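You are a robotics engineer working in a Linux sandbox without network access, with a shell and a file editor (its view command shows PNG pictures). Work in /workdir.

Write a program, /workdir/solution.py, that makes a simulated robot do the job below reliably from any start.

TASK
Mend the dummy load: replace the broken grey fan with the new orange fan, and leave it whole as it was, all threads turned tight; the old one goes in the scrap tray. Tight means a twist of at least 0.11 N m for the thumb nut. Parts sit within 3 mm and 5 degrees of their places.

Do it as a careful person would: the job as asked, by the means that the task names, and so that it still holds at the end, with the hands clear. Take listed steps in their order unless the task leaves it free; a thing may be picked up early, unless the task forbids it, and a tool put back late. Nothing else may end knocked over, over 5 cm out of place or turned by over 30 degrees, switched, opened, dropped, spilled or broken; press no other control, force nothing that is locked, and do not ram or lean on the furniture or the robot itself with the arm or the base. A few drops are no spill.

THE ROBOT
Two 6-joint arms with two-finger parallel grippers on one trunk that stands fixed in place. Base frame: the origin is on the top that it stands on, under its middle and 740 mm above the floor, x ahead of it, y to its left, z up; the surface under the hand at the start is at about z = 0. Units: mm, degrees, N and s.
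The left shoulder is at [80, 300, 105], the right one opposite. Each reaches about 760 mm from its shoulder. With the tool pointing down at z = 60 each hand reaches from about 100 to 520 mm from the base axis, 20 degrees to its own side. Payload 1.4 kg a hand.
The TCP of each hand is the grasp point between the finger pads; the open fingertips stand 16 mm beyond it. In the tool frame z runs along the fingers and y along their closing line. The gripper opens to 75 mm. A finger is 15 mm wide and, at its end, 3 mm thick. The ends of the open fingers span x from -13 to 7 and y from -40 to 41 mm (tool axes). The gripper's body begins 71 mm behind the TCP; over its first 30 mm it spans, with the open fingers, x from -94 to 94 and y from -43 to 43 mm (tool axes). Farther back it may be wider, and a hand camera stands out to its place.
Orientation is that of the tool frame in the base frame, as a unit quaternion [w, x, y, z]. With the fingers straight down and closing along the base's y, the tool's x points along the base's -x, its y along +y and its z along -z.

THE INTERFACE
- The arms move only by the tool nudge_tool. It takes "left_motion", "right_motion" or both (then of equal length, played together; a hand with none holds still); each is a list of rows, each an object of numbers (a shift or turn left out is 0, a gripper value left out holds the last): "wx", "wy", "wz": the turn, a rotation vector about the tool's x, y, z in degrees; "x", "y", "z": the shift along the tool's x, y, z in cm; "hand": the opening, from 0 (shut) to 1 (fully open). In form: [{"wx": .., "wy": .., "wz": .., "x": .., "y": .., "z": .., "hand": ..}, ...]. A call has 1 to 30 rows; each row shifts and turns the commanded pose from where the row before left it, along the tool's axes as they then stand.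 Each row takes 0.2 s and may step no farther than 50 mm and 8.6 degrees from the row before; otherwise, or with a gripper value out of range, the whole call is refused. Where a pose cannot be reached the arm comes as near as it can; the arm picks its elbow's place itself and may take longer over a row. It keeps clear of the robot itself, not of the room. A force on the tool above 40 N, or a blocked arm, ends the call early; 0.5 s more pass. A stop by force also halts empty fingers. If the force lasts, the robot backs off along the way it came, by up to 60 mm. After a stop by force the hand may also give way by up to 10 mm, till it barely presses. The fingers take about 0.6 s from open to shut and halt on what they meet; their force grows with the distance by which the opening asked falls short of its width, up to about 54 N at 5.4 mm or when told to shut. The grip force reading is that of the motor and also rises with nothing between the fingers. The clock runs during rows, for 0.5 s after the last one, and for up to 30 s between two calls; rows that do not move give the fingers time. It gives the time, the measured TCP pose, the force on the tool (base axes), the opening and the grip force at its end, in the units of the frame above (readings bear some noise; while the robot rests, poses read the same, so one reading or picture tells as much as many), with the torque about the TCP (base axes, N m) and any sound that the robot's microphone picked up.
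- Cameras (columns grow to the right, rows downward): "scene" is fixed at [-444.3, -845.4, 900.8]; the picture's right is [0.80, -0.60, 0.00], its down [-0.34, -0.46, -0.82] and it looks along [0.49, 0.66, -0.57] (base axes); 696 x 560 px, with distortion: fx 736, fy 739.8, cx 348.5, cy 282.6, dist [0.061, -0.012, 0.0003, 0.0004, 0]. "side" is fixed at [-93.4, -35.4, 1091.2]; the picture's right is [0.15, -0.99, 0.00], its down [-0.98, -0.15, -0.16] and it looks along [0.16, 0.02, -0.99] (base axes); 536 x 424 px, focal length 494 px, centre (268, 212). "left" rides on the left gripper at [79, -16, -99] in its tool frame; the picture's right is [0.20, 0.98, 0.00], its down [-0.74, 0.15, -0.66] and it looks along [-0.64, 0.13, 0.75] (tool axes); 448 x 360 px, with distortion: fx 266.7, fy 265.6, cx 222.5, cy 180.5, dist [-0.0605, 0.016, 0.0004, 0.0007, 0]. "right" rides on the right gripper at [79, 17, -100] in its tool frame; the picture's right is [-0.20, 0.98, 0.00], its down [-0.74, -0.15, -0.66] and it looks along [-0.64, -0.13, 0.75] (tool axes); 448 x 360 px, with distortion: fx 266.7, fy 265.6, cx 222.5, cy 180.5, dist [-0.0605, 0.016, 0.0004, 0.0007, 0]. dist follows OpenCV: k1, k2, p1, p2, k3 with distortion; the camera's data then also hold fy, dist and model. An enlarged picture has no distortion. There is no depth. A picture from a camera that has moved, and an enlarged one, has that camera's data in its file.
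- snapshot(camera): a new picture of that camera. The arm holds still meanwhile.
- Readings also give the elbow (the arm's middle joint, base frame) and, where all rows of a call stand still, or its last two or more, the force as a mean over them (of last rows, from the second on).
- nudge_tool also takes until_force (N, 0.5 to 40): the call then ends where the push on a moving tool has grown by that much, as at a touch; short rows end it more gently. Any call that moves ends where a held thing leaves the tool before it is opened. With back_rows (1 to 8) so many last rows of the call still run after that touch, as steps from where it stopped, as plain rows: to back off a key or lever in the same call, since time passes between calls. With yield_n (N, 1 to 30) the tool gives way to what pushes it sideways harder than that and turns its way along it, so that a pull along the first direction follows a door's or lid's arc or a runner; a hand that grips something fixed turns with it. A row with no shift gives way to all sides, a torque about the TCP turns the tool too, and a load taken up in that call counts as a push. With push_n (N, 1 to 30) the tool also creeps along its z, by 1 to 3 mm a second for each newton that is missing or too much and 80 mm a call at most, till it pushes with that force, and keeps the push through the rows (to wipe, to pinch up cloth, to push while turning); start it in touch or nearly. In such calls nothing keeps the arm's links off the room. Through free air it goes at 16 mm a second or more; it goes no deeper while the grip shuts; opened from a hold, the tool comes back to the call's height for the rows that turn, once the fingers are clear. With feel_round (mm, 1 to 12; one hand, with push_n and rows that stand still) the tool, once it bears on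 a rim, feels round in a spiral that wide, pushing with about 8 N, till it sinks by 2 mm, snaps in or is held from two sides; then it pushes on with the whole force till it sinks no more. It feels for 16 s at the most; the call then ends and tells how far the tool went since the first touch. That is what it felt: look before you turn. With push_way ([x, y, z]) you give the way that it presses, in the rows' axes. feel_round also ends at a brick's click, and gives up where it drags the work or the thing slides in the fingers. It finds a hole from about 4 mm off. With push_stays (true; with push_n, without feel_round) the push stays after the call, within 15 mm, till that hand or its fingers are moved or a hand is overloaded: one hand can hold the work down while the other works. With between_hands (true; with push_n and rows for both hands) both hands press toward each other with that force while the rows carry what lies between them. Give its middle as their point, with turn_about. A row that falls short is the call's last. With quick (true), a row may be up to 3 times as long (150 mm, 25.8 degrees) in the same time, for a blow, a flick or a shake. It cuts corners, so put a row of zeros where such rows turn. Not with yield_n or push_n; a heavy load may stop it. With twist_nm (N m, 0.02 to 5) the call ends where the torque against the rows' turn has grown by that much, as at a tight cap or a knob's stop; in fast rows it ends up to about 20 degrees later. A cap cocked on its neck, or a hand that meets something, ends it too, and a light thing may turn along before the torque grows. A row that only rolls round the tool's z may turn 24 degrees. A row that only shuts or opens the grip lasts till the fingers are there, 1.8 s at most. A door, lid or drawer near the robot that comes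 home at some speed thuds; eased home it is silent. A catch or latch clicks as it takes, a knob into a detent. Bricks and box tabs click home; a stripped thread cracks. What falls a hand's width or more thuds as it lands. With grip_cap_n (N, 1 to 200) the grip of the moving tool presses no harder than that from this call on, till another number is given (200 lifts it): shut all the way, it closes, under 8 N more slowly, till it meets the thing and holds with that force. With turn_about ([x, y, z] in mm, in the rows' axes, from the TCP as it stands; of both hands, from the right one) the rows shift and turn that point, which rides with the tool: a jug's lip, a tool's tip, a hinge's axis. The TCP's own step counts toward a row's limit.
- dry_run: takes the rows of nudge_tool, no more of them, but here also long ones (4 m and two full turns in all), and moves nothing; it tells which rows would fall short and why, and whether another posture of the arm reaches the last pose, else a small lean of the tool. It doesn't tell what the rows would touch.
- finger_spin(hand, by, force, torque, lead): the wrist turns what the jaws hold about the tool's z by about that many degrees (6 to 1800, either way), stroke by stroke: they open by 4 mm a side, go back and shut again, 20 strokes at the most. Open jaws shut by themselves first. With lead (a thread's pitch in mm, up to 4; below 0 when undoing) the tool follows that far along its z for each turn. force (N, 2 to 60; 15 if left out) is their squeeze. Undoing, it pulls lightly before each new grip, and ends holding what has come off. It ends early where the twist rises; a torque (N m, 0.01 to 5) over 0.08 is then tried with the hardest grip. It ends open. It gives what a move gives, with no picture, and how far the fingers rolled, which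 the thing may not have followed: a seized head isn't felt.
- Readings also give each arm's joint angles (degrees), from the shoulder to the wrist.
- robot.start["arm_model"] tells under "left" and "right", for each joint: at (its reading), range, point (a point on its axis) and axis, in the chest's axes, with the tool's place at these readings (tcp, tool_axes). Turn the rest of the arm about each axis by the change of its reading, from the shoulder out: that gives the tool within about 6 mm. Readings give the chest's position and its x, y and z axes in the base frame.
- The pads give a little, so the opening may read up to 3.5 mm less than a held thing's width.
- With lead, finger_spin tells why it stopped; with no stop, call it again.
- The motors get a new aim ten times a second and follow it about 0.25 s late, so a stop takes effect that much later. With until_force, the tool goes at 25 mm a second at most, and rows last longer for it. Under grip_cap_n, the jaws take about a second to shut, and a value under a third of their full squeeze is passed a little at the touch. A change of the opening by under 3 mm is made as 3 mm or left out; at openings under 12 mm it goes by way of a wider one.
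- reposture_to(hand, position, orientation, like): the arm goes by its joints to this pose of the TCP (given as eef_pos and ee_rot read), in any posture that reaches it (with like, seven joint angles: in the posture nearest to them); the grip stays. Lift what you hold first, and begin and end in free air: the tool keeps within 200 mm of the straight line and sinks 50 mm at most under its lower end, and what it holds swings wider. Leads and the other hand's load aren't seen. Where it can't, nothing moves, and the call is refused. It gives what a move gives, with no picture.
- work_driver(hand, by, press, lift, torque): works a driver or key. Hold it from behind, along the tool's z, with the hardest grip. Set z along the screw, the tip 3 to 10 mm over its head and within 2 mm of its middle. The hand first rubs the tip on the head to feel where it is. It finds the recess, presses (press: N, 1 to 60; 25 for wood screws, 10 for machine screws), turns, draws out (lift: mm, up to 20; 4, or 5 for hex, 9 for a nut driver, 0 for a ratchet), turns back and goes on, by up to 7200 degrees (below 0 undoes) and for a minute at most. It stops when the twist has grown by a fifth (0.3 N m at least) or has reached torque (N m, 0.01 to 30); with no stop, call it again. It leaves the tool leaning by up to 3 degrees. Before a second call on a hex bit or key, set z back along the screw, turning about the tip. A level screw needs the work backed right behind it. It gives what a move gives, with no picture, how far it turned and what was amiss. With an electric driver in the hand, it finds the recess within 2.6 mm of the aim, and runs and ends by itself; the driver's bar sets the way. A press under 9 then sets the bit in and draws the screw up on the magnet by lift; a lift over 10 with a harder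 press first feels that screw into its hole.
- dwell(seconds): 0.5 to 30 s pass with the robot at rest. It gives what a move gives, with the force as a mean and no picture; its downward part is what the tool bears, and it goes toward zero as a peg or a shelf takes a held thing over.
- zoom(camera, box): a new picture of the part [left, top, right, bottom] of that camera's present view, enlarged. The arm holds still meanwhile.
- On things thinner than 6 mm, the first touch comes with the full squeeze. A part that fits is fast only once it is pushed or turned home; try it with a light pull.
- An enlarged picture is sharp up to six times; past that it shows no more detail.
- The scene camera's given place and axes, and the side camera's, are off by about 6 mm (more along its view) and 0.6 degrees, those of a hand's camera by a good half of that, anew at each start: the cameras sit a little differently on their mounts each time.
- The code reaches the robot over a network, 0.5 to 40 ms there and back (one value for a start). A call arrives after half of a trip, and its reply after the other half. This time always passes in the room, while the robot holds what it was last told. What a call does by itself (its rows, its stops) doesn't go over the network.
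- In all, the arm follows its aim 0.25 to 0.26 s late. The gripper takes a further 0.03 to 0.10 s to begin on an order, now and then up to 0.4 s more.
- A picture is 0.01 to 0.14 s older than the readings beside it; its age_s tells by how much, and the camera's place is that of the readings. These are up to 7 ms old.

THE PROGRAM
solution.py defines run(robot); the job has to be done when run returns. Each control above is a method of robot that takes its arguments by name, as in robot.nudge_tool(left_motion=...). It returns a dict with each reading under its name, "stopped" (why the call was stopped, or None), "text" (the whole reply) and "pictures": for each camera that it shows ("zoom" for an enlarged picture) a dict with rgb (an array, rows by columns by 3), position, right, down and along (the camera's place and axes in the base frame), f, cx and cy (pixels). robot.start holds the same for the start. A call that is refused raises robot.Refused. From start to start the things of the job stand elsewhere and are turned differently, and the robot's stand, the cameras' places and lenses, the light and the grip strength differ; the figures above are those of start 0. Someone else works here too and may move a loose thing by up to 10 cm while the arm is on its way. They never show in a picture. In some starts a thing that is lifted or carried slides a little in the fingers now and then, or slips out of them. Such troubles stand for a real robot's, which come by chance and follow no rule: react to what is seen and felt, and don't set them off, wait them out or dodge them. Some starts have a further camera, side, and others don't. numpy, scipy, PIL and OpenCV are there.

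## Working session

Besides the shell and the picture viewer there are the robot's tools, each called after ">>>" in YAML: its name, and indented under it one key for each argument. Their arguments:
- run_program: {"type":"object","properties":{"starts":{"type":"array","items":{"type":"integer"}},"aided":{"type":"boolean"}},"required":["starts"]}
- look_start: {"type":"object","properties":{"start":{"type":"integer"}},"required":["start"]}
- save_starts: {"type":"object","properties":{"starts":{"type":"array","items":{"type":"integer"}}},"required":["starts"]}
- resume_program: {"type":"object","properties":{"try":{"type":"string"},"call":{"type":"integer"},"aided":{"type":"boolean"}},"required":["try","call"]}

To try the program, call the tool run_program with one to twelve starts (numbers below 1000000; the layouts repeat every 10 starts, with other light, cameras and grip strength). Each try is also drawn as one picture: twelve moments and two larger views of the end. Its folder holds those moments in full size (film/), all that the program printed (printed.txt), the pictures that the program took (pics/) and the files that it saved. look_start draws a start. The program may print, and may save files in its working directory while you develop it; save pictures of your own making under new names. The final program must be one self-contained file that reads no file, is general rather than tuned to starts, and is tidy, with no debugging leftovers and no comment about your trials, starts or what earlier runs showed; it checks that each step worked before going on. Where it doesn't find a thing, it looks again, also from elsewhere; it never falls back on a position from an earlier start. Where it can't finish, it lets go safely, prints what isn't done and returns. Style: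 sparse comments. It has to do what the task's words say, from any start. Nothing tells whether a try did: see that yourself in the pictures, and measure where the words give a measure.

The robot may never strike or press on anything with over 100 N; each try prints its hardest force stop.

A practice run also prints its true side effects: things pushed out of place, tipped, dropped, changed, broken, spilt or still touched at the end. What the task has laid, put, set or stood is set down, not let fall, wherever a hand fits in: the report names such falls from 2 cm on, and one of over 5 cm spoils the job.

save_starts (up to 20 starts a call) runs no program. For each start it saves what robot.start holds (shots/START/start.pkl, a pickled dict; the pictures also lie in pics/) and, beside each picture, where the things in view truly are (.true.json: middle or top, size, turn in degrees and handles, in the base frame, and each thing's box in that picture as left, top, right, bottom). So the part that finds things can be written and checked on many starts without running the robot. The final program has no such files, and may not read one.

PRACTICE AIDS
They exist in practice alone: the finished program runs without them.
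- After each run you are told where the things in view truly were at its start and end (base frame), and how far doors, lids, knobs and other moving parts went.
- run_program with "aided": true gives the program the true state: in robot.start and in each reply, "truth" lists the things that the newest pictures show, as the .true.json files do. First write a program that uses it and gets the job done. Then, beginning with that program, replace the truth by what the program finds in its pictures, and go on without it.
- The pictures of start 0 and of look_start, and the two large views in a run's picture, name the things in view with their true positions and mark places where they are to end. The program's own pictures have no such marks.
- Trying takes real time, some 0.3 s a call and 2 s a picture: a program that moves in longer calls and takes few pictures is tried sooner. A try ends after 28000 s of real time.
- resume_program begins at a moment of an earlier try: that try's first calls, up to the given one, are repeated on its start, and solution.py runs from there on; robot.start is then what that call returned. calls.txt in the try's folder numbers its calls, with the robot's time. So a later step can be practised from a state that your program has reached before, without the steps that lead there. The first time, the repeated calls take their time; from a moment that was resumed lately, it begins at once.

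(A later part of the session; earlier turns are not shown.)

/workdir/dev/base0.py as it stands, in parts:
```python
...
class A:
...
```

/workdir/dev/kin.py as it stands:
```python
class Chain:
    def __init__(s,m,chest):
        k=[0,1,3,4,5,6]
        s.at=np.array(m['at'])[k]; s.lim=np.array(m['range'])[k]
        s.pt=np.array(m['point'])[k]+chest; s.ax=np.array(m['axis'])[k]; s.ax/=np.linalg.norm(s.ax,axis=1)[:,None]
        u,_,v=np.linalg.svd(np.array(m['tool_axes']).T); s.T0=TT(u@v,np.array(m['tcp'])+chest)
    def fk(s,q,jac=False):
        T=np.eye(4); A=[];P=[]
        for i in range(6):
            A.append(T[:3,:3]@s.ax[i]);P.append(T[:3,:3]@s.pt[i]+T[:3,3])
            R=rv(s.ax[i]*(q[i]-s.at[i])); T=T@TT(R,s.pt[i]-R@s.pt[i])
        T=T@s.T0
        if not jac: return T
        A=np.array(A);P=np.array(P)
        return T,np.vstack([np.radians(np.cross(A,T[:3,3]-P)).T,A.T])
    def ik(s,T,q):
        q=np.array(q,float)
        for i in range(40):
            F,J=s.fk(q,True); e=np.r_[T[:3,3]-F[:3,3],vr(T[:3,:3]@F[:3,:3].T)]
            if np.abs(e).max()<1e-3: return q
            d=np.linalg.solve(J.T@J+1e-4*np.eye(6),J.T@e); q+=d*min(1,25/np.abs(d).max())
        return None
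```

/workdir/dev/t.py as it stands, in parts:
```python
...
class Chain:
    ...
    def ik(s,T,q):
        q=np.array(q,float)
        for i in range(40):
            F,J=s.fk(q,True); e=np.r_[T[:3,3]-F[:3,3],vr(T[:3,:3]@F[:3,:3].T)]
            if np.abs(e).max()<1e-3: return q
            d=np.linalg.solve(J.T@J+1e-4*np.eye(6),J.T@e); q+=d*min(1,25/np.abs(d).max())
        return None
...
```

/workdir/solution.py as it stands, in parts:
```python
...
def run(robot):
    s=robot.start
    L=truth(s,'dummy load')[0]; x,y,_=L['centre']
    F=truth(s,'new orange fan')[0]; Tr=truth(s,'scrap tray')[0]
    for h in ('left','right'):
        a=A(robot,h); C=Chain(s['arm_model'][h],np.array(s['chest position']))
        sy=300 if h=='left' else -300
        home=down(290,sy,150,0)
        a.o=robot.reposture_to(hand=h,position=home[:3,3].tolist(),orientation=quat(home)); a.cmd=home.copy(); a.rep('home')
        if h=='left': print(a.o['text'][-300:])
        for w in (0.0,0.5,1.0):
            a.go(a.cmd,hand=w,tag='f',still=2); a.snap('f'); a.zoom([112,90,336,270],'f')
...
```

```bash
cd /workdir; ls runs; cat dev/base0.py dev/kin.py > dev/t.py; cat >> dev/t.py <<'E'
import glob
for d in sorted(glob.glob('runs/00[67]*')):
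    s=pickle.load(open(f"shots/{d.split('start')[1]}/start.pkl",'rb'))
    C=Chain(s['arm_model']['left'],np.array(s['chest position']))
    L=pickle.load(open(d+'/log.pkl','rb'))
    for j in range(6):
        out=[]
        for l in L:
            if l['tag']==f'j{j}':
                q=np.array(l['o']['left_joint angles'])[[0,1,3,4,5,6]]
                out.append((C.ik(l['cmd'],q)-q)[j])
        print(j,' '.join(f'{v:4.1f}' for v in out))
E
python3 dev/t.py
```

```text
002_start1
003_start1
004_start10
005_start1
006_start1
006_start6
0  0.7  0.3  0.1 -0.2 -0.4 -0.5 -0.4 -0.4 -0.3 -0.5 -0.3 -0.5 -0.4 -0.3  0.4  0.5  0.5  0.3  0.4
1  0.9  0.8  0.5  0.0 -0.5 -1.0 -0.9 -1.0 -1.0 -1.1 -1.1 -1.0 -1.0 -1.0  0.0  0.4  0.9  0.8  0.7
2  1.2  0.7  0.4 -0.1 -0.6 -0.9 -0.9 -1.1 -1.1 -0.9 -0.7 -0.8 -0.8 -0.8  0.2  0.7  0.9  0.9  0.8
3  0.8  0.5  0.2 -0.2 -0.6 -0.8 -0.8 -0.7 -0.8 -0.6 -0.8 -0.7 -1.0 -0.7  0.2  0.6  0.8  0.5  0.6
4  1.0  0.6  0.3 -0.1 -0.6 -0.8 -0.8 -0.6 -0.7 -0.8 -0.6 -0.8 -1.0 -0.7  0.2  0.6  0.7  0.8  0.8
5  1.0  0.5  0.2 -0.3 -0.7 -0.8 -0.9 -0.9 -0.8 -0.8 -0.8 -0.9 -1.0 -0.3  0.6  0.7  0.9  0.8  0.8
0  0.5  0.4  0.2 -0.1 -0.4 -0.4 -0.3 -0.6 -0.4 -0.4 -0.5 -0.3 -0.4 -0.3  0.3  0.3  0.4  0.4  0.4
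1  0.9  1.0  0.5 -0.0 -0.5 -0.9 -1.0 -1.1 -1.2 -1.1 -1.2 -1.1 -0.9 -0.7  0.2  0.5  0.7  0.8  0.8
2  1.0  0.9  0.5 -0.0 -0.5 -0.8 -0.9 -1.0 -0.9 -0.8 -0.9 -1.0 -0.9 -0.9  0.1  0.6  0.7  1.1  0.8
3  1.0  0.5  0.1 -0.3 -0.7 -0.7 -0.8 -0.8 -0.9 -0.9 -0.7 -0.7 -1.2 -0.6  0.4  0.5  0.5  0.5  0.7
4  1.0  0.6  0.3 -0.1 -0.6 -0.7 -0.6 -0.8 -0.8 -0.7 -0.7 -0.6 -1.1 -0.7  0.2  0.6  0.7  0.7  0.8
5  1.1  0.7  0.3 -0.1 -0.6 -0.7 -0.9 -0.8 -1.0 -1.1 -0.9 -1.3 -1.2 -0.9  0.1  0.5  0.6  0.8  0.7
```

```bash
cd /workdir; python3 -c "
import cv2,numpy as np,pickle
L=[l for l in pickle.load(open('runs/006_start6/log.pkl','rb')) if 'pic' in l]
print([(i,l['hand'][0],l['tag']) for i,l in enumerate(L)])
sel=[l for l in L if l['hand']=='right' and l['tag'] in('picL','picF','zoomF')][1:13]+[l for l in L if l['tag'] in('picT','zoomf')][:4]
ims=[cv2.resize(l['pic']['rgb'][:,:,::-1],(448,360)) for l in sel]
cv2.imwrite('v/a.png',np.vstack([np.hstack(ims[i:i+4]) for i in range(0,16,4)]))
"
```

```text
[(0, 'l', 'picf'), (1, 'l', 'zoomf'), (2, 'l', 'picf'), (3, 'l', 'zoomf'), (4, 'l', 'picf'), (5, 'l', 'zoomf'), (6, 'l', 'picT'), (7, 'l', 'picT'), (8, 'l', 'picT'), (9, 'l', 'picT'), (10, 'r', 'picf'), (11, 'r', 'zoomf'), (12, 'r', 'picf'), (13, 'r', 'zoomf'), (14, 'r', 'picf'), (15, 'r', 'zoomf'), (16, 'r', 'picL'), (17, 'r', 'zoomL'), (18, 'r', 'picL'), (19, 'r', 'zoomL'), (20, 'r', 'picL'), (21, 'r', 'zoomL'), (22, 'r', 'picL'), (23, 'r', 'zoomL'), (24, 'r', 'picL'), (25, 'r', 'zoomL'), (26, 'r', 'picL'), (27, 'r', 'zoomL'), (28, 'r', 'picF'), (29, 'r', 'zoomF'), (30, 'r', 'picF'), (31, 'r', 'zoomF'), (32, 'r', 'picF'), (33, 'r', 'zoomF'), (34, 'r', 'picF'), (35, 'r', 'zoomF')]
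```

View /workdir/v/a.png

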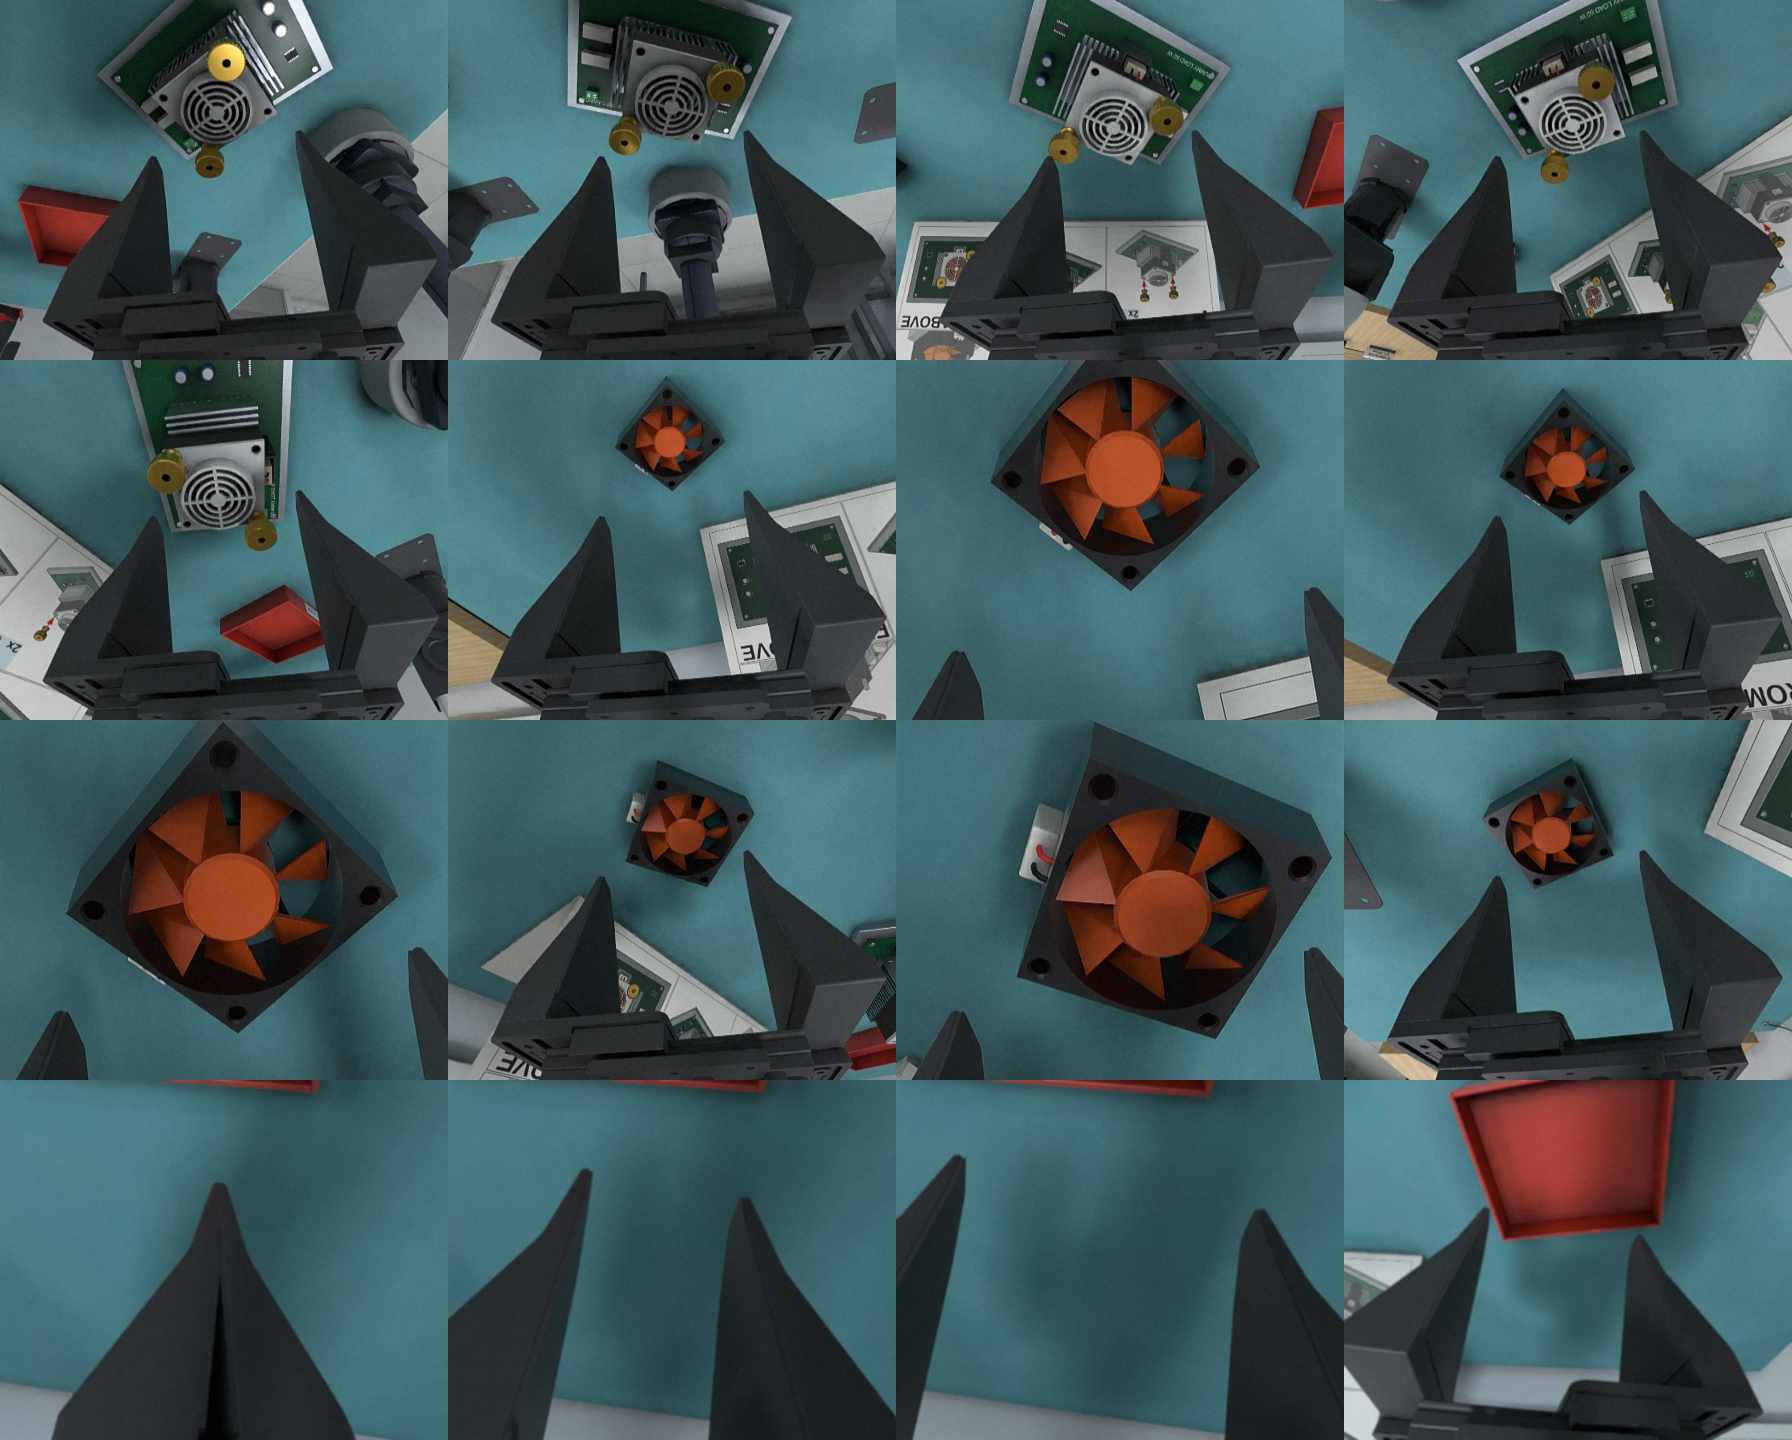

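```bash
cd /workdir; cat > dev/p0_head.py <<'E'
"""Replaces the fan of the dummy load.

The fixed cameras tell roughly where things are. Every grasp and every fit is then guided by the hand's
camera: edge models of the parts are fitted to its pictures, which gives their poses relative to the fingers.
Lengths are in mm, angles in degrees, poses are 4x4 matrices in the base frame.
"""
import itertools

import cv2
import numpy as np
from scipy.spatial import ConvexHull
from scipy.spatial.transform import Rotation

norm = np.linalg.norm
UP = np.array([0.0, 0.0, 1.0])


class Trouble(Exception):
    pass


# ---------------------------------------------------------------- geometry

def rot(w):
    return cv2.Rodrigues(np.radians(np.asarray(w, float)))[0]


def rotvec(R):
    return np.degrees(Rotation.from_matrix(R[:3, :3]).as_rotvec())


def pose(p=(0, 0, 0), R=None):
    T = np.eye(4)
    T[:3, 3] = p
    if R is not None:
        T[:3, :3] = R
    return T


def flat(x, y, z=0.0, yaw=0.0):
    return pose((x, y, z), rot((0, 0, yaw)))


def down(x, y, z, yaw=0.0):
    return pose((x, y, z), rot((0, 0, yaw)) @ np.diag([-1.0, 1.0, -1.0]))


def inv(T):
    return pose(-T[:3, :3].T @ T[:3, 3], T[:3, :3].T)


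def apply(T, P):
    return np.asarray(P, float) @ T[:3, :3].T + T[:3, 3]


def shifted(T, d):
    return pose(T[:3, 3] + d, T[:3, :3])


def turned(T, w, about):
    R = rot(w)
    return pose(about - R @ about, R) @ T


def gap(A, B):
    """Shift and turn that lead from pose A to pose B."""
    return np.r_[B[:3, 3] - A[:3, 3], rotvec(B[:3, :3] @ A[:3, :3].T)]


def yaw_of(T):
    return np.degrees(np.arctan2(T[1, 0] - T[0, 1], T[0, 0] + T[1, 1]))


def tilt_of(T):
    return np.degrees(np.arccos(np.clip(T[2, 2], -1, 1)))


def wrap(a, period=360.0):
    return (a + period / 2) % period - period / 2


def unit(v):
    return v / np.maximum(norm(v, axis=-1, keepdims=True), 1e-9)


def nearest_rotation(M):
    u, _, v = np.linalg.svd(M)
    return u @ v

E
cat > dev/p1_vision.py <<'E'

# ---------------------------------------------------------------- pictures and edge models

class Picture:
    def __init__(self, data):
        self.rgb = np.asarray(data["rgb"], np.float32)
        self.size = np.array(self.rgb.shape[1::-1])
        self.T = pose(data["position"], nearest_rotation(np.array([data["right"], data["down"], data["along"]]).T))
        self.f = np.array([data["f"], data.get("fy", data["f"])])
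        self.c = np.array([data["cx"], data["cy"]]) - 0.5
        self.dist = np.array(data.get("dist", np.zeros(5)), float)
        self.smooth = cv2.GaussianBlur(self.rgb, (0, 0), 0.7)

    @property
    def eye(self):
        return self.T[:3, 3]

    def depth(self, P):
        return (P - self.eye) @ self.T[:3, 2]

    def project(self, P):
        Q = (np.asarray(P, float) - self.eye) @ self.T[:3, :3]
        x, y = np.moveaxis(np.clip(Q[..., :2] / np.maximum(Q[..., 2:], 1.0), -3, 3), -1, 0)
        k1, k2, p1, p2, k3 = self.dist
        r2 = np.minimum(x * x + y * y, 2.0)
        k = 1 + r2 * (k1 + r2 * (k2 + r2 * k3))
        return np.stack([x * k + 2 * p1 * x * y + p2 * (r2 + 2 * x * x),
                         y * k + 2 * p2 * x * y + p1 * (r2 + 2 * y * y)], -1) * self.f + self.c

    def ray(self, uv):
        q = ((np.asarray(uv, float) - self.c) / self.f).reshape(-1, 1, 2)
        q = cv2.undistortPoints(q, np.eye(3), self.dist).reshape(-1, 2)
        return unit(np.c_[q, np.ones(len(q))] @ self.T[:3, :3].T).reshape(np.shape(uv)[:-1] + (3,))

    def at_height(self, uv, z):
        d = self.ray(uv)
        return self.eye + d * (z - self.eye[2]) / np.minimum(d[..., 2:], -1e-3)

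    def inside(self, uv, margin=2):
        return np.all((uv >= margin) & (uv <= self.size - 1 - margin), -1)

    def colours(self, uv, image=None):
        m = np.asarray(uv, np.float32).reshape(len(uv), -1, 2)
        image = self.smooth if image is None else image
        out = cv2.remap(image, m, None, cv2.INTER_LINEAR, borderMode=cv2.BORDER_REPLICATE)
        return out.reshape(np.shape(uv)[:-1] + image.shape[2:])


class Solid:
    """A convex body, given by its corner points."""

    def __init__(self, points):
        self.points = np.asarray(points, float)
        self.planes = np.unique(ConvexHull(self.points).equations.round(5), axis=0)

    def crossed(self, eye, P, far=1.0, grow=0.0):
        """Which of the sight lines from eye to P (up to far times that length) pass through the body."""
        slope = (P - eye) @ self.planes[:, :3].T
        slope[np.abs(slope) < 1e-9] = 1e-9
        t = (grow - self.planes[:, 3] - self.planes[:, :3] @ eye) / slope
        enter = np.where(slope < 0, t, 0).max(1)
        return enter < np.minimum(np.where(slope > 0, t, np.inf).min(1), far)

    def outline(self, eye, step):
        """Points on the silhouette, with its direction and the way inward."""
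        middle = self.points.mean(0)
        w = unit(middle - eye)
        u = unit(np.cross(w, (0.31, 0.83, 0.46)))
        d = self.points - eye
        flatten = np.c_[d @ u, d @ np.cross(w, u)] / np.maximum(d @ w, 1.0)[:, None]
        a = self.points[cv2.convexHull((1000 * flatten).astype(np.float32), returnPoints=False)[:, 0]]
        e = np.roll(a, -1, 0) - a
        length = np.maximum(norm(e, axis=1), 1e-9)
        end = np.cumsum(length)
        s = np.arange(step / 2, end[-1], step)
        i = np.searchsorted(end, s)
        P = a[i] + e[i] * (1 - (end[i] - s) / length[i])[:, None]
        return P, unit(e[i]), unit(middle - P)


def box(x, y, z):
    return Solid(list(itertools.product(x, y, z)))


def circle(x, y, z, r, n):
    a = (np.arange(n) + 0.5) * 2 * np.pi / n
    return np.c_[x + r * np.cos(a), y + r * np.sin(a), np.full(n, float(z))]


def lathe(x, y, profile, n=32):
    return Solid(np.vstack([circle(x, y, z, r, n) for r, z in profile]))


# How the colour changes across an edge, going inward; ANY takes each change.
BRIGHT = (0.58, 0.58, 0.58)
DARK = (-0.58, -0.58, -0.58)
WARM = (0.75, 0.0, -0.66)
REDDER = (0.85, -0.37, -0.37)
GREENER = (-0.75, 0.1, -0.65)
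ANY = (0.0, 0.0, 0.0)


class Model:
    def __init__(self, centre=(0, 0, 0)):
        self.centre = np.array(centre, float)
        self.solids, self.outlines = [], []
        self.marks = np.zeros((0, 13))

    def body(self, solid, colour=None, step=3.0, weight=1.0, union=()):
        self.solids.append(solid)
        if colour is not None:
            self.outlines.append((solid, colour, step, weight, union))
        return solid

    def mark(self, P, along, inward, colour, weight=1.0):
        columns = [np.broadcast_to(v, P.shape) for v in (P, along, inward, colour)]
        self.marks = np.vstack([self.marks, np.c_[np.hstack(columns), np.full(len(P), weight)]])

    def line(self, a, b, inward, colour, step=3.0, weight=1.0):
        a, b = np.array(a, float), np.array(b, float)
        n = max(1, round(norm(b - a) / step))
        self.mark(a + np.outer((np.arange(n) + 0.5) / n, b - a), unit(b - a), inward, colour, weight)

    def rectangle(self, x, y, z, colour, step=3.0, weight=1.0):
        for i, sign in ((0, 1), (1, -1)):
            self.line((x[0], y[i], z), (x[1], y[i], z), (0, sign, 0), colour, step, weight)
            self.line((x[i], y[0], z), (x[i], y[1], z), (sign, 0, 0), colour, step, weight)

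    def ring(self, x, y, z, r, colour, n, weight=1.0):
        P = circle(x, y, z, r, n)
        inward = unit((x, y, z) - P)
        self.mark(P, np.cross(inward, UP), inward, colour, weight)

    def plus(self, other, T):
        """This model with another one standing at T."""
        both = Model(self.centre)
        moved = {s: Solid(apply(T, s.points)) for s in other.solids}
        both.solids = self.solids + list(moved.values())
        both.outlines = self.outlines + [(moved[s], c, step, w, [moved[u] for u in union])
                                         for s, c, step, w, union in other.outlines]
        m, R = other.marks, T[:3, :3].T
        both.marks = np.vstack([self.marks, np.c_[apply(T, m[:, :3]), m[:, 3:6] @ R, m[:, 6:9] @ R, m[:, 9:]]])
        return both

    def edges(self, X, eye, others=()):
        """The edge points that are in sight: place, direction, way inward, colour change, weight."""
        e = apply(inv(X), eye)
        rows = [self.marks]
        for solid, colour, step, weight, union in self.outlines:
            P, along, inward = solid.outline(e, step)
            free = np.ones(len(P), bool)
            for s in union:
                if s is not solid:
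                    free &= ~s.crossed(e, P, np.inf, 0.3)
            rows.append(np.c_[P, along, inward, np.tile((*colour, weight), (len(P), 1))][free])
        E = np.vstack(rows)
        for s in self.solids:
            E = E[~s.crossed(e, E[:, :3], 1.0, -0.25)]
        for model, Y in others:
            Z = inv(Y) @ X
            for s in model.solids:
                E = E[~s.crossed(apply(Z, e), apply(Z, E[:, :3]), 1.0, 1.0)]
        return E


def in_picture(pic, E, X, margin=2):
    """The edge points that lie in the picture, their pixels and their inward normals there."""
    P = apply(X, E[:, :3])
    uv = pic.project(P)
    t = pic.project(P + 0.2 * E[:, 3:6] @ X[:3, :3].T) - uv
    n = unit(t[:, ::-1] * (1, -1))
    n *= np.where(np.sum(n * (pic.project(P + 0.2 * E[:, 6:9] @ X[:3, :3].T) - uv), 1) < 0, -1, 1)[:, None]
    keep = pic.inside(uv, margin) & (pic.depth(P) > 20) & (norm(t, axis=1) * pic.depth(P) > 0.03 * pic.f[0])
    return E[keep], uv[keep], n[keep]


def response(change, colour):
    return np.where(np.any(colour, -1), np.sum(change * colour, -1), 0.7 * norm(change, axis=-1))


def find_edges(pic, E, uv, n, reach):
    """Seeks each edge along its normal: how far off it lies, and how clear it is (0 to 1)."""
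    s = np.arange(-np.ceil(reach) - 2, np.ceil(reach) + 2.1, 0.5)
    line = uv[:, None] + s[:, None] * n[:, None]
    side = (n[:, ::-1] * (1, -1))[:, None]
    profile = sum(pic.colours(line + k * side) for k in (-1.2, 0, 1.2)) / 3
    r = response(profile[:, 4:] - profile[:, :-4], E[:, None, 9:12])
    s = s[2:-2]
    peak = (r[:, 1:-1] >= r[:, :-2]) & (r[:, 1:-1] > r[:, 2:])
    merit = np.where(peak, np.sqrt(np.maximum(r[:, 1:-1], 0)) * np.exp(-0.7 * (s[1:-1] / reach) ** 2), 0)
    i, k = np.arange(len(E)), merit.argmax(1) + 1
    a, b, c = r[i, k - 1], r[i, k], r[i, k + 1]
    offset = s[k] + 0.25 * np.clip((a - c) / np.minimum(a - 2 * b + c, -1e-6), -2, 2)
    return offset, np.where(merit.max(1) > 0, np.clip((b - 3.0) / 12.0, 0, 1), 0)


class Fit:
    """A model's pose X, the share of its edges that were found there, and the covariance of shift and turn."""

    def __init__(self, X, share=0.0, count=0, cov=None):
        self.X, self.share, self.count = X, share, count
        self.cov = np.eye(6) * 1e4 if cov is None else cov


def fit(pics, model, X, spread, reaches=(4, 2.5, 1.5, 1.0), others=(), prior=None):
    """Fits the model to pictures taken from one place. spread: the prior's deviations; reaches in mm."""
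    prior = X if prior is None else prior
    prior_info = np.diag(1 / np.square(np.asarray(spread, float)))
    at = pose(model.centre)
    for reach in reaches:
        seen = model.edges(X, pics[0].eye, others)
        scale = max(pics[0].depth(apply(X, model.centre)), 50.0)
        found = []
        for pic in pics:
            E, uv, n = in_picture(pic, seen, X)
            if len(E):
                px = max(reach * pic.f[0] / scale, 1.5)
                offset, clear = find_edges(pic, E, uv, n, px)
                found.append((pic, E, uv + offset[:, None] * n, n, clear, px))
        count = sum(len(f[1]) for f in found)
        if count < 8:
            return Fit(X)
        for _ in range(4):
            H, g = prior_info.copy(), prior_info @ gap(X @ at, prior @ at)
            centre, good, total = apply(X, model.centre), 0.0, 0.0
            for pic, E, target, n, clear, px in found:
                P = apply(X, E[:, :3])
                uv = pic.project(P)
                G = np.stack([np.sum((pic.project(P + 0.1 * d) - uv) * n, 1) * 10 for d in np.eye(3)], 1)
                J = np.c_[G, np.radians(np.cross(P - centre, G))]
                r = np.sum((target - uv) * n, 1)
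                fine = np.hypot(0.5, 0.12 * pic.f[0] / scale)
                sigma = max(fine, 0.25 * px)
                w = E[:, 12] * clear / (1 + (r / sigma) ** 2) ** 2 / sigma ** 2
                H += (J.T * w) @ J
                g += (J.T * w) @ r
                good += np.sum(E[:, 12] * np.minimum(2 * clear, 1) * np.exp(-0.25 * (r / fine) ** 2))
                total += E[:, 12].sum()
            d = np.linalg.solve(H, g)
            X = shifted(turned(X, d[3:], centre), d[:3])
    return Fit(X, good / total, count, np.linalg.inv(H))


def sweep(pic, model, poses, radius, others=(), keep=3):
    """Slides the model, in each of the poses, over the picture by up to radius (mm); gives the best matches."""
    scale = pic.f[0] / max(pic.depth(apply(poses[0], model.centre)), 50.0)
    step = max(1.0, 0.8 * scale, radius * scale / 30)
    image = cv2.GaussianBlur(pic.rgb, (0, 0), 0.8 * step)
    gx, gy = (cv2.Sobel(image, cv2.CV_32F, *d, scale=step / 4) for d in ((1, 0), (0, 1)))
    gradient = np.concatenate([gx, gy], 2)
    k = int(radius * scale / step)
    grid = np.stack(np.meshgrid(np.arange(-k, k + 1), np.arange(-k, k + 1)), -1) * step
    matches = []
    for X in poses:
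        E, uv, n = in_picture(pic, model.edges(X, pic.eye, others), X, -radius * scale / 2)
        if len(E) < 8:
            continue
        pick = np.linspace(0, len(E) - 1, min(len(E), 260)).astype(int)
        E, uv, n = E[pick], uv[pick], n[pick].astype(np.float32)
        at = np.rint(uv[:, None] + grid.reshape(1, -1, 2)).astype(int)
        ok = pic.inside(at, 1)
        G = gradient[np.clip(at[..., 1], 0, pic.size[1] - 1), np.clip(at[..., 0], 0, pic.size[0] - 1)]
        nx, ny = n[:, :1, None], n[:, 1:, None]
        across = response(G[..., :3] * nx + G[..., 3:] * ny, E[:, None, 9:12].astype(np.float32))
        along = norm(G[..., 3:] * nx - G[..., :3] * ny, axis=-1)
        r = np.clip((across - 0.7 * along) / 14, 0, 1) * ok
        score = (E[:, 12] @ r / (0.7 * E[:, 12] @ ok + 0.3 * E[:, 12].sum())).reshape(grid.shape[:2]).astype(np.float32)
        peaks = np.argwhere(score >= cv2.dilate(score, np.ones((5, 5))))
        middle = uv.mean(0)
        for i, j in sorted(peaks, key=lambda p: -score[tuple(p)])[:keep]:
            matches.append((score[i, j], X, middle, middle + grid[i, j]))
    best = []
    for score, X, a, b in sorted(matches, key=lambda m: -m[0]):
        Y = turned(X, np.degrees(np.cross(pic.ray(a), pic.ray(b))), pic.eye)
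        if all(norm(gap(Y, Z) / (4, 4, 4, 8, 8, 8)) > 1 for Z in best):
            best.append(Y)
        if len(best) == keep:
            break
    return best

E
cat > dev/p2_models.py <<'E'

# ---------------------------------------------------------------- the parts

STUDS = ((25.0, 25.0), (-25.0, -25.0))
CORNERS = tuple(itertools.product((25.0, -25.0), repeat=2))
SINK_TOP, FAN_TOP, GUARD_TOP, STUD_TOP = 48.0, 73.0, 76.0, 82.0
D = dict(bz=8, bx=85,by=60, px=75, py=52, pz=13, pt=1.6, rx0=-70, rx1=-48, r1=14.5, r2=-5.5, rw=5, rz=22, cx=60, c1=18, c2=0, cr=3.6, cz=28,
         sx=70, sy=47, sr=2.6, sz=14.5, kx=11, ky=-41.5, kz=48, hx=42, hy=30,
         g0=23, g1=20.6, g2=17,g3=15.5,g4=12.5,g5=11,g6=8,g7=6.5,g8=4, gz=15, gw=30, gt=3, gh=2.4,
         nr=10.4, nz0=13, nz1=23.3, nt=9.8, nh=2.1, nk=4.5, ns=6.5, nsz=2,
         fw=30, fh=2.3, fb=28.5, hub=11.5, hubz=23, plx=8, ply=-37, plz0=0, plz1=15)


def load_model():
    d=D
    m = Model((0, 0, 60))
    m.body(box((-85, 85), (-60, 60), (0, d['bz'])))
    m.rectangle((-d['bx'], d['bx']), (-d['by'], d['by']), d['bz'], (0.9, 0, 0.3), 6, 0.3)
    m.body(box((-d['px'], d['px']), (-d['py'], d['py']), (d['pz']-d['pt'], d['pz'])), GREENER, 4)
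    for y in (d['r1'], d['r2']):
        m.body(box((d['rx0'], d['rx1']), (y - d['rw'], y + d['rw']), (d['pz'], d['rz'])), BRIGHT, 4, 0.5)
    for y in (d['c1'], d['c2']):
        m.body(lathe(d['cx'], y, ((5, 13), (5, d['cz'])), 12))
        m.ring(d['cx'], y, d['cz'], d['cr'], BRIGHT, 8, 0.5)
    for x, y in itertools.product((-d['sx'], d['sx']), (-d['sy'], d['sy'])):
        m.ring(x, y, d['sz'], d['sr'], BRIGHT, 6, 0.5)
    m.body(box((-d['hx'], d['hx']), (-d['hy'], d['hy']), (13, SINK_TOP)))
    m.body(box((-d['kx'], d['kx']), (d['ky'], -30), (13, d['kz'])))
    return m


def guard_model():
    d=D
    m = Model((0, 0, 8))
    m.body(box((-30, 30), (-30, 30), (0, d['gt'])))
    m.outlines.append((box((-d['gw'], d['gw']), (-d['gw'], d['gw']), (d['gt']-0.05, d['gt'])), BRIGHT, 3, 1.0, ()))
    m.solids.append(m.outlines[-1][0])
    m.body(lathe(0, 0, ((23, 3), (23, d['gz']))))
    for x, y in CORNERS:
        m.ring(x, y, d['gt'], d['gh'], DARK, 8, 0.3)
    for k in range(1,9):
        r=d[f'g{k}']
        m.ring(0, 0, d['gz'], r, DARK if k%2 else BRIGHT, 4*round(r*0.4), 0.6)
    return m


def nut_model():
    d=D
    m = Model((0, 0, 18))
    pieces = [lathe(0, 0, ((d['nt'], d['nz0']), (d['nr'], d['nz0']+.7), (d['nr'], d['nz1']), (d['nt'], 24)), 48),
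              lathe(0, 0, ((d['nk'], 2), (d['nk'], d['nz0']))), lathe(0, 0, ((d['ns'], 0), (d['ns'], d['nsz']),(d['nk'], d['nsz']+2)))]
    for s in pieces:
        m.body(s, WARM, 1.5, 1.0, pieces)
    m.ring(0, 0, 24, d['nh'], DARK, 12)
    return m


def fan_model(orange=True):
    d=D
    m = Model((0, 0, 15))
    frame = box((-d['fw'], d['fw']), (-d['fw'], d['fw']), (0, 25))
    plug = box((-d['plx'], d['plx']), (d['ply'], -30), (d['plz0'], d['plz1']))
    m.body(frame, DARK, 3, 1.0, (plug,))
    m.body(plug, BRIGHT, 2, 1.0, (frame,))
    m.rectangle((-30,30),(-30,30),25,ANY,3,0.5)
    for x, y in CORNERS:
        m.ring(x, y, 25, d['fh'], DARK, 8)
    m.ring(0,0,25,d['hub'],BRIGHT,20)
    return m

E
cat > dev/util.py <<'E'
import pickle, glob, json, time, sys
np.set_printoptions(precision=2,suppress=True,linewidth=200)
def overlay(pic,items,z=2):
    im=cv2.resize(np.clip(pic.rgb,0,255).astype(np.uint8)[:,:,::-1],None,fx=z,fy=z,interpolation=cv2.INTER_CUBIC).copy()
    for it in items:
        model,X=it[:2]; others=it[2] if len(it)>2 else ()
        E,uv,n=in_picture(pic,model.edges(X,pic.eye,others),X)
        if not len(E): continue
        off,clear=find_edges(pic,E,uv,n,2)
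        for p,o,c in zip(uv,off,clear):
            q=((p+.5)*z-.5)*16
            cv2.circle(im,(int(q[0]),int(q[1])),18,(0,255,255) if (abs(o)<1 and c>.3) else (255,0,255),-1,cv2.LINE_AA,4)
    return im
def sheet(ims,name,cols=2):
    h=max(i.shape[0] for i in ims);w=max(i.shape[1] for i in ims)
    ims=[cv2.copyMakeBorder(i,0,h-i.shape[0],0,w-i.shape[1],0) for i in ims]
    while len(ims)%cols: ims.append(np.zeros_like(ims[0]))
    cv2.imwrite(name,np.vstack([np.hstack(ims[i:i+cols]) for i in range(0,len(ims),cols)]))
def true_pose(o,name,k=0):
    t=[t for t in o['truth'] if t['name']==name and 'centre' in t][k]
    X=flat(*t['centre'][:2],t['foot_top_z'][0],t['yaw'])
    return X@flat(0,3.5) if name in('new orange fan','broken grey fan') else X
E
cat > dev/mk <<'E'
#!/bin/bash
# usage: dev/mk script.py  -> runs the library parts + util + script
cd /workdir; cat dev/p[0-8]_*.py dev/util.py "$1" > /tmp/run_$$.py; shift; python3 /tmp/run_$$.py "$@"; rm /tmp/run_$$.py
E
chmod +x dev/mk
cat > dev/t.py <<'E'
def assembled():
    m=load_model().plus(guard_model(),flat(0,0,73))
    m.body(box((-30,30),(-30,30),(48,73)))
    for s in STUDS: m=m.plus(nut_model(),flat(*s,76))
    return m
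if __name__=='__main__':
  M=assembled(); ims=[]; res=[]
  for d in ('runs/006_start1','runs/006_start6'):
    L=[l for l in pickle.load(open(d+'/log.pkl','rb')) if 'pic' in l]
    for i,l in enumerate(L):
        if l['tag']!='picL': continue
        p=Picture(l['pic']); z=Picture(L[i+1]['pic']); X0=true_pose(l['o'],'dummy load')
        t=time.time()
        c=sweep(p,M,[X0@flat(0,0,0,a) for a in (-6,-3,0,3,6)],30)
        fs=[fit([p],M,X,[20]*3+[6]*3,(5,4,3,2,1.5,1)) for X in c]
        f=max(fs,key=lambda f:f.share); f2=fit([p,z],M,f.X,[20]*3+[6]*3,(1.5,1,1))
        print(np.array([f.share for f in fs]),round(f2.share,2),gap(X0@flat(0,0,80),f2.X@flat(0,0,80)),gap(f.X@flat(0,0,80),f2.X@flat(0,0,80)),round(time.time()-t,2))
        res.append((d,i,f2.X))
        if len(res) in (1,10): ims+=[overlay(p,[(M,f2.X)]),overlay(z,[(M,f2.X)])]
  sheet(ims,'v/a.png'); pickle.dump(res,open('dev/resL.pkl','wb'))
E
dev/mk dev/t.py
```

```text
[0.62 0.44 0.29] 0.58 [ 2.57 -2.81 -2.53 -0.44  1.03 -1.11] [ 0.04  0.03  0.29  0.12  0.18 -0.05] 1.02
[0.63 0.63 0.27] 0.59 [ 4.38  0.49 -2.66 -0.71  0.71 -0.56] [-0.   -0.05  0.15 -0.02  0.09 -0.03] 0.9
[0.6  0.31 0.24] 0.54 [ 1.73  2.35 -3.24 -0.38  0.53 -0.76] [ 0.18  0.01 -0.06 -0.08  0.18  0.02] 0.84
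[0.58 0.22 0.29] 0.54 [-0.98 -4.61 -2.99 -0.47  0.73 -1.01] [-0.04 -0.   -0.02  0.04  0.01 -0.07] 0.91
[0.61 0.3  0.32] 0.56 [-3.39 -2.68 -2.96 -0.33  0.76 -0.96] [-0.03  0.06  0.03 -0.02 -0.07  0.09] 0.85
[0.59 0.55 0.27] 0.57 [ 3.84 -3.03 -2.72 -0.49  0.97 -0.64] [-0.05  0.26  0.28 -0.14  0.01  0.03] 0.85
[0.63 0.38 0.63] 0.58 [ 5.3  -2.33  3.94 -0.6  -0.51  1.08] [-0.01 -0.11 -0.09 -0.02  0.05  0.  ] 0.83
[0.56 0.55 0.28] 0.52 [ 5.06 -1.29  5.04 -0.02 -0.61  1.21] [ 0.12 -0.    0.08 -0.04  0.05  0.05] 0.8
[0.57 0.58 0.37] 0.53 [ 4.87 -2.13  4.94  0.19 -0.97  1.02] [ 0.15 -0.08  0.05  0.02  0.04  0.  ] 0.93
[0.65 0.65 0.34] 0.6 [ 7.7  -2.73  2.48 -0.31 -0.29  0.54] [-0.04 -0.02 -0.04  0.02  0.05 -0.01] 0.84
[0.64 0.64 0.64] 0.59 [ 7.75 -4.34  1.45  0.01 -0.34  0.65] [ 0.03  0.01 -0.1   0.03  0.09  0.03] 0.78
[0.59 0.59 0.33] 0.55 [ 4.27 -0.03  3.56 -0.38 -0.46  1.07] [-0.05 -0.07 -0.05 -0.01  0.02  0.01] 0.85
```

View /workdir/v/a.png

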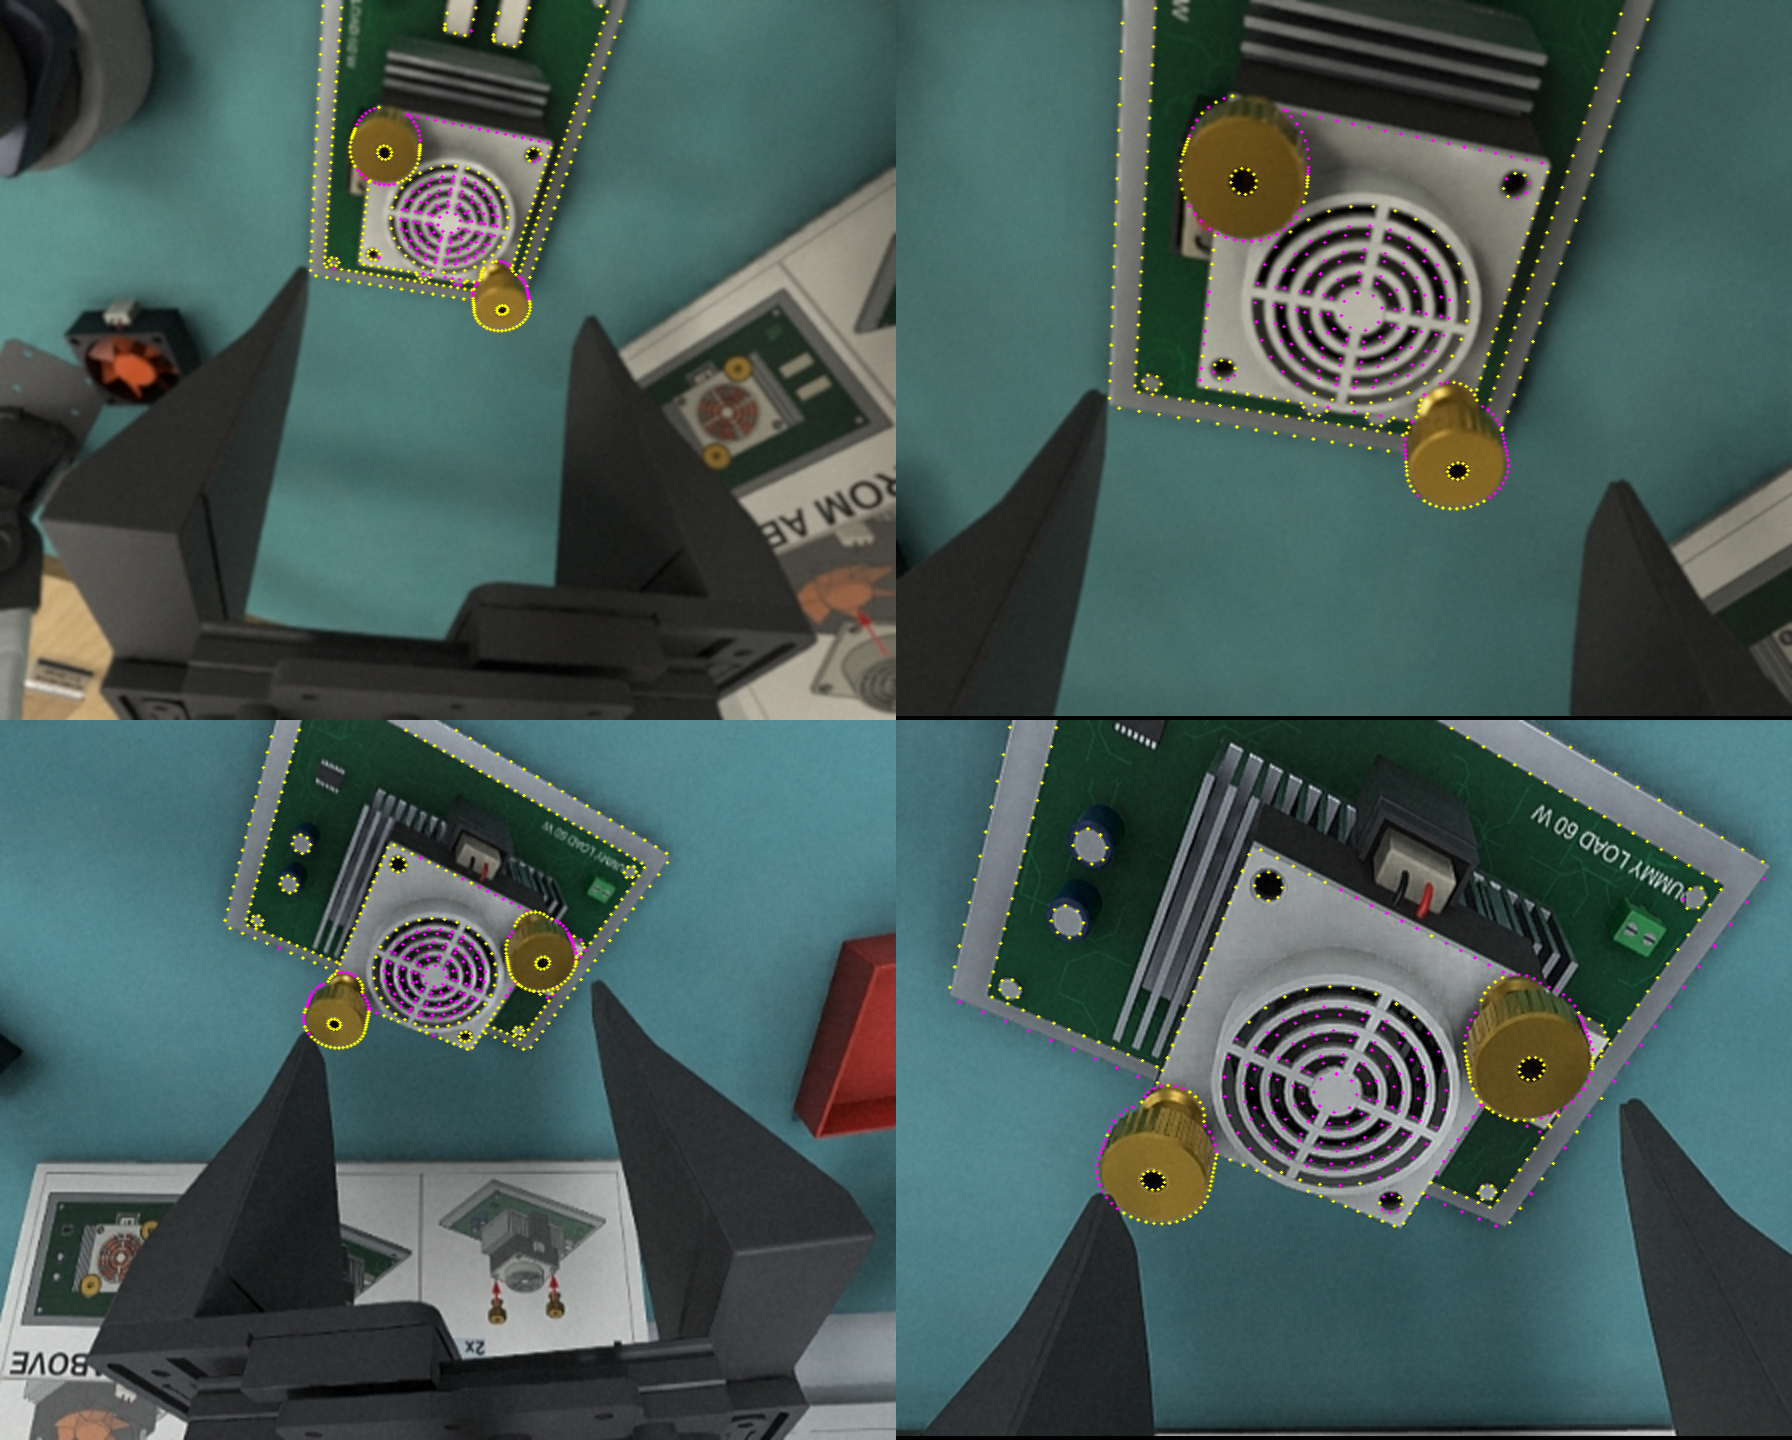

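```bash
cd /workdir; cat > dev/ba.py <<'E'
from scipy.spatial import cKDTree
def ba(build,views,names,iters=4,reach=1.0,others=lambda v:()):
    """views: list of [pics, X]; refines D[names] and the poses."""
    for it in range(iters):
        M=build(); Ms=[]
        for k in names:
            D[k]+=0.04; Ms.append(build()); D[k]-=0.04
        n=len(names)+2; H=np.eye(n)*0.5; g=np.zeros(n); shares=[]
        for v in views:
            pics=v[0]; f=fit(pics,M,v[1],[20]*3+[6]*3,(reach,0.7),others(v)); X=v[1]=f.X; shares.append(f.share)
            A=[];R=[];W=[]
            E0=M.edges(X,pics[0].eye,others(v)); Es=[m.edges(X,pics[0].eye,others(v)) for m in Ms]; trees=[cKDTree(e[:,:3]) for e in Es]
            for pic in pics:
                E,uv,nn=in_picture(pic,E0,X); sc=pic.f[0]/pic.depth(apply(X,M.centre))
                if not len(E): continue
                off,clear=find_edges(pic,E,uv,nn,max(1.5,reach*sc))
                P=apply(X,E[:,:3]); G=np.stack([np.sum((pic.project(P+0.1*d)-uv)*nn,1)*10 for d in np.eye(3)],1)
                J=[G,np.radians(np.cross(P-apply(X,M.centre),G))]
                for e,t in zip(Es,trees):
                    dist,i=t.query(E[:,:3]); dd=np.sum((pic.project(apply(X,e[i,:3]))-uv)*nn,1)/0.04
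                    J.append(np.where(dist<0.4,np.clip(dd,-1.5*sc,1.5*sc),0)[:,None])
                J.append(nn*bool(np.any(pic.dist)))
                sg=np.hypot(.5,.15*sc*(2 if it<iters//2 else 1))
                A.append(np.hstack(J));R.append(off);W.append(clear/(1+(off/sg)**2)**2/sg**2)
            A=np.vstack(A);R=np.concatenate(R);W=np.concatenate(W)
            h=(A.T*W)@A; b=(A.T*W)@R; K=np.linalg.solve(h[:6,:6]+1e-3*np.eye(6),np.c_[h[:6,6:],b[:6]])
            H+=h[6:,6:]-h[6:,:6]@K[:,:-1]; g+=b[6:]-h[6:,:6]@K[:,-1]
        d=np.linalg.solve(H,g); sd=np.sqrt(np.diag(np.linalg.inv(H)))
        for k,x in zip(names,d): D[k]=round(float(D[k]+np.clip(1.3*x,-.7,.7)),2)
        print(it,'share',np.mean(shares).round(3),'pixoff',d[-2:],'maxd',np.abs(d[:-2]).max().round(2))
    print(', '.join(f'{k}={D[k]}({s:.2f})' for k,s in zip(names,sd)))
E
sed -n '1,5p' dev/t.py > dev/asm.py
cat dev/asm.py dev/ba.py > dev/t2.py; cat >> dev/t2.py <<'E'
logs={d:[l for l in pickle.load(open(d+'/log.pkl','rb')) if 'pic' in l] for d in ('runs/006_start1','runs/006_start6')}
views=[[[Picture(logs[d][i]['pic']),Picture(logs[d][i+1]['pic'])],X] for d,i,X in pickle.load(open('dev/resL.pkl','rb'))]
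rs=np.arange(2,25,.25); prof=0
for (p,z),X in views[6:]:
    prof=prof+np.array([z.colours(z.project(apply(X,circle(0,0,88,r,64))),z.rgb).mean() for r in rs])/6
print(' '.join(f'{r}:{v:.0f}' for r,v in zip(rs[::2],prof[::2])))
E
dev/mk dev/t2.py
```

```text
2.0:142 2.5:142 3.0:142 3.5:142 4.0:142 4.5:140 5.0:99 5.5:53 6.0:45 6.5:42 7.0:43 7.5:63 8.0:119 8.5:140 9.0:140 9.5:105 10.0:48 10.5:31 11.0:31 11.5:36 12.0:60 12.5:119 13.0:138 13.5:138 14.0:100 14.5:44 15.0:35 15.5:36 16.0:38 16.5:58 17.0:118 17.5:137 18.0:136 18.5:95 19.0:44 19.5:39 20.0:39 20.5:45 21.0:91 21.5:133 22.0:134 22.5:134 23.0:117 23.5:100 24.0:99 24.5:99
```

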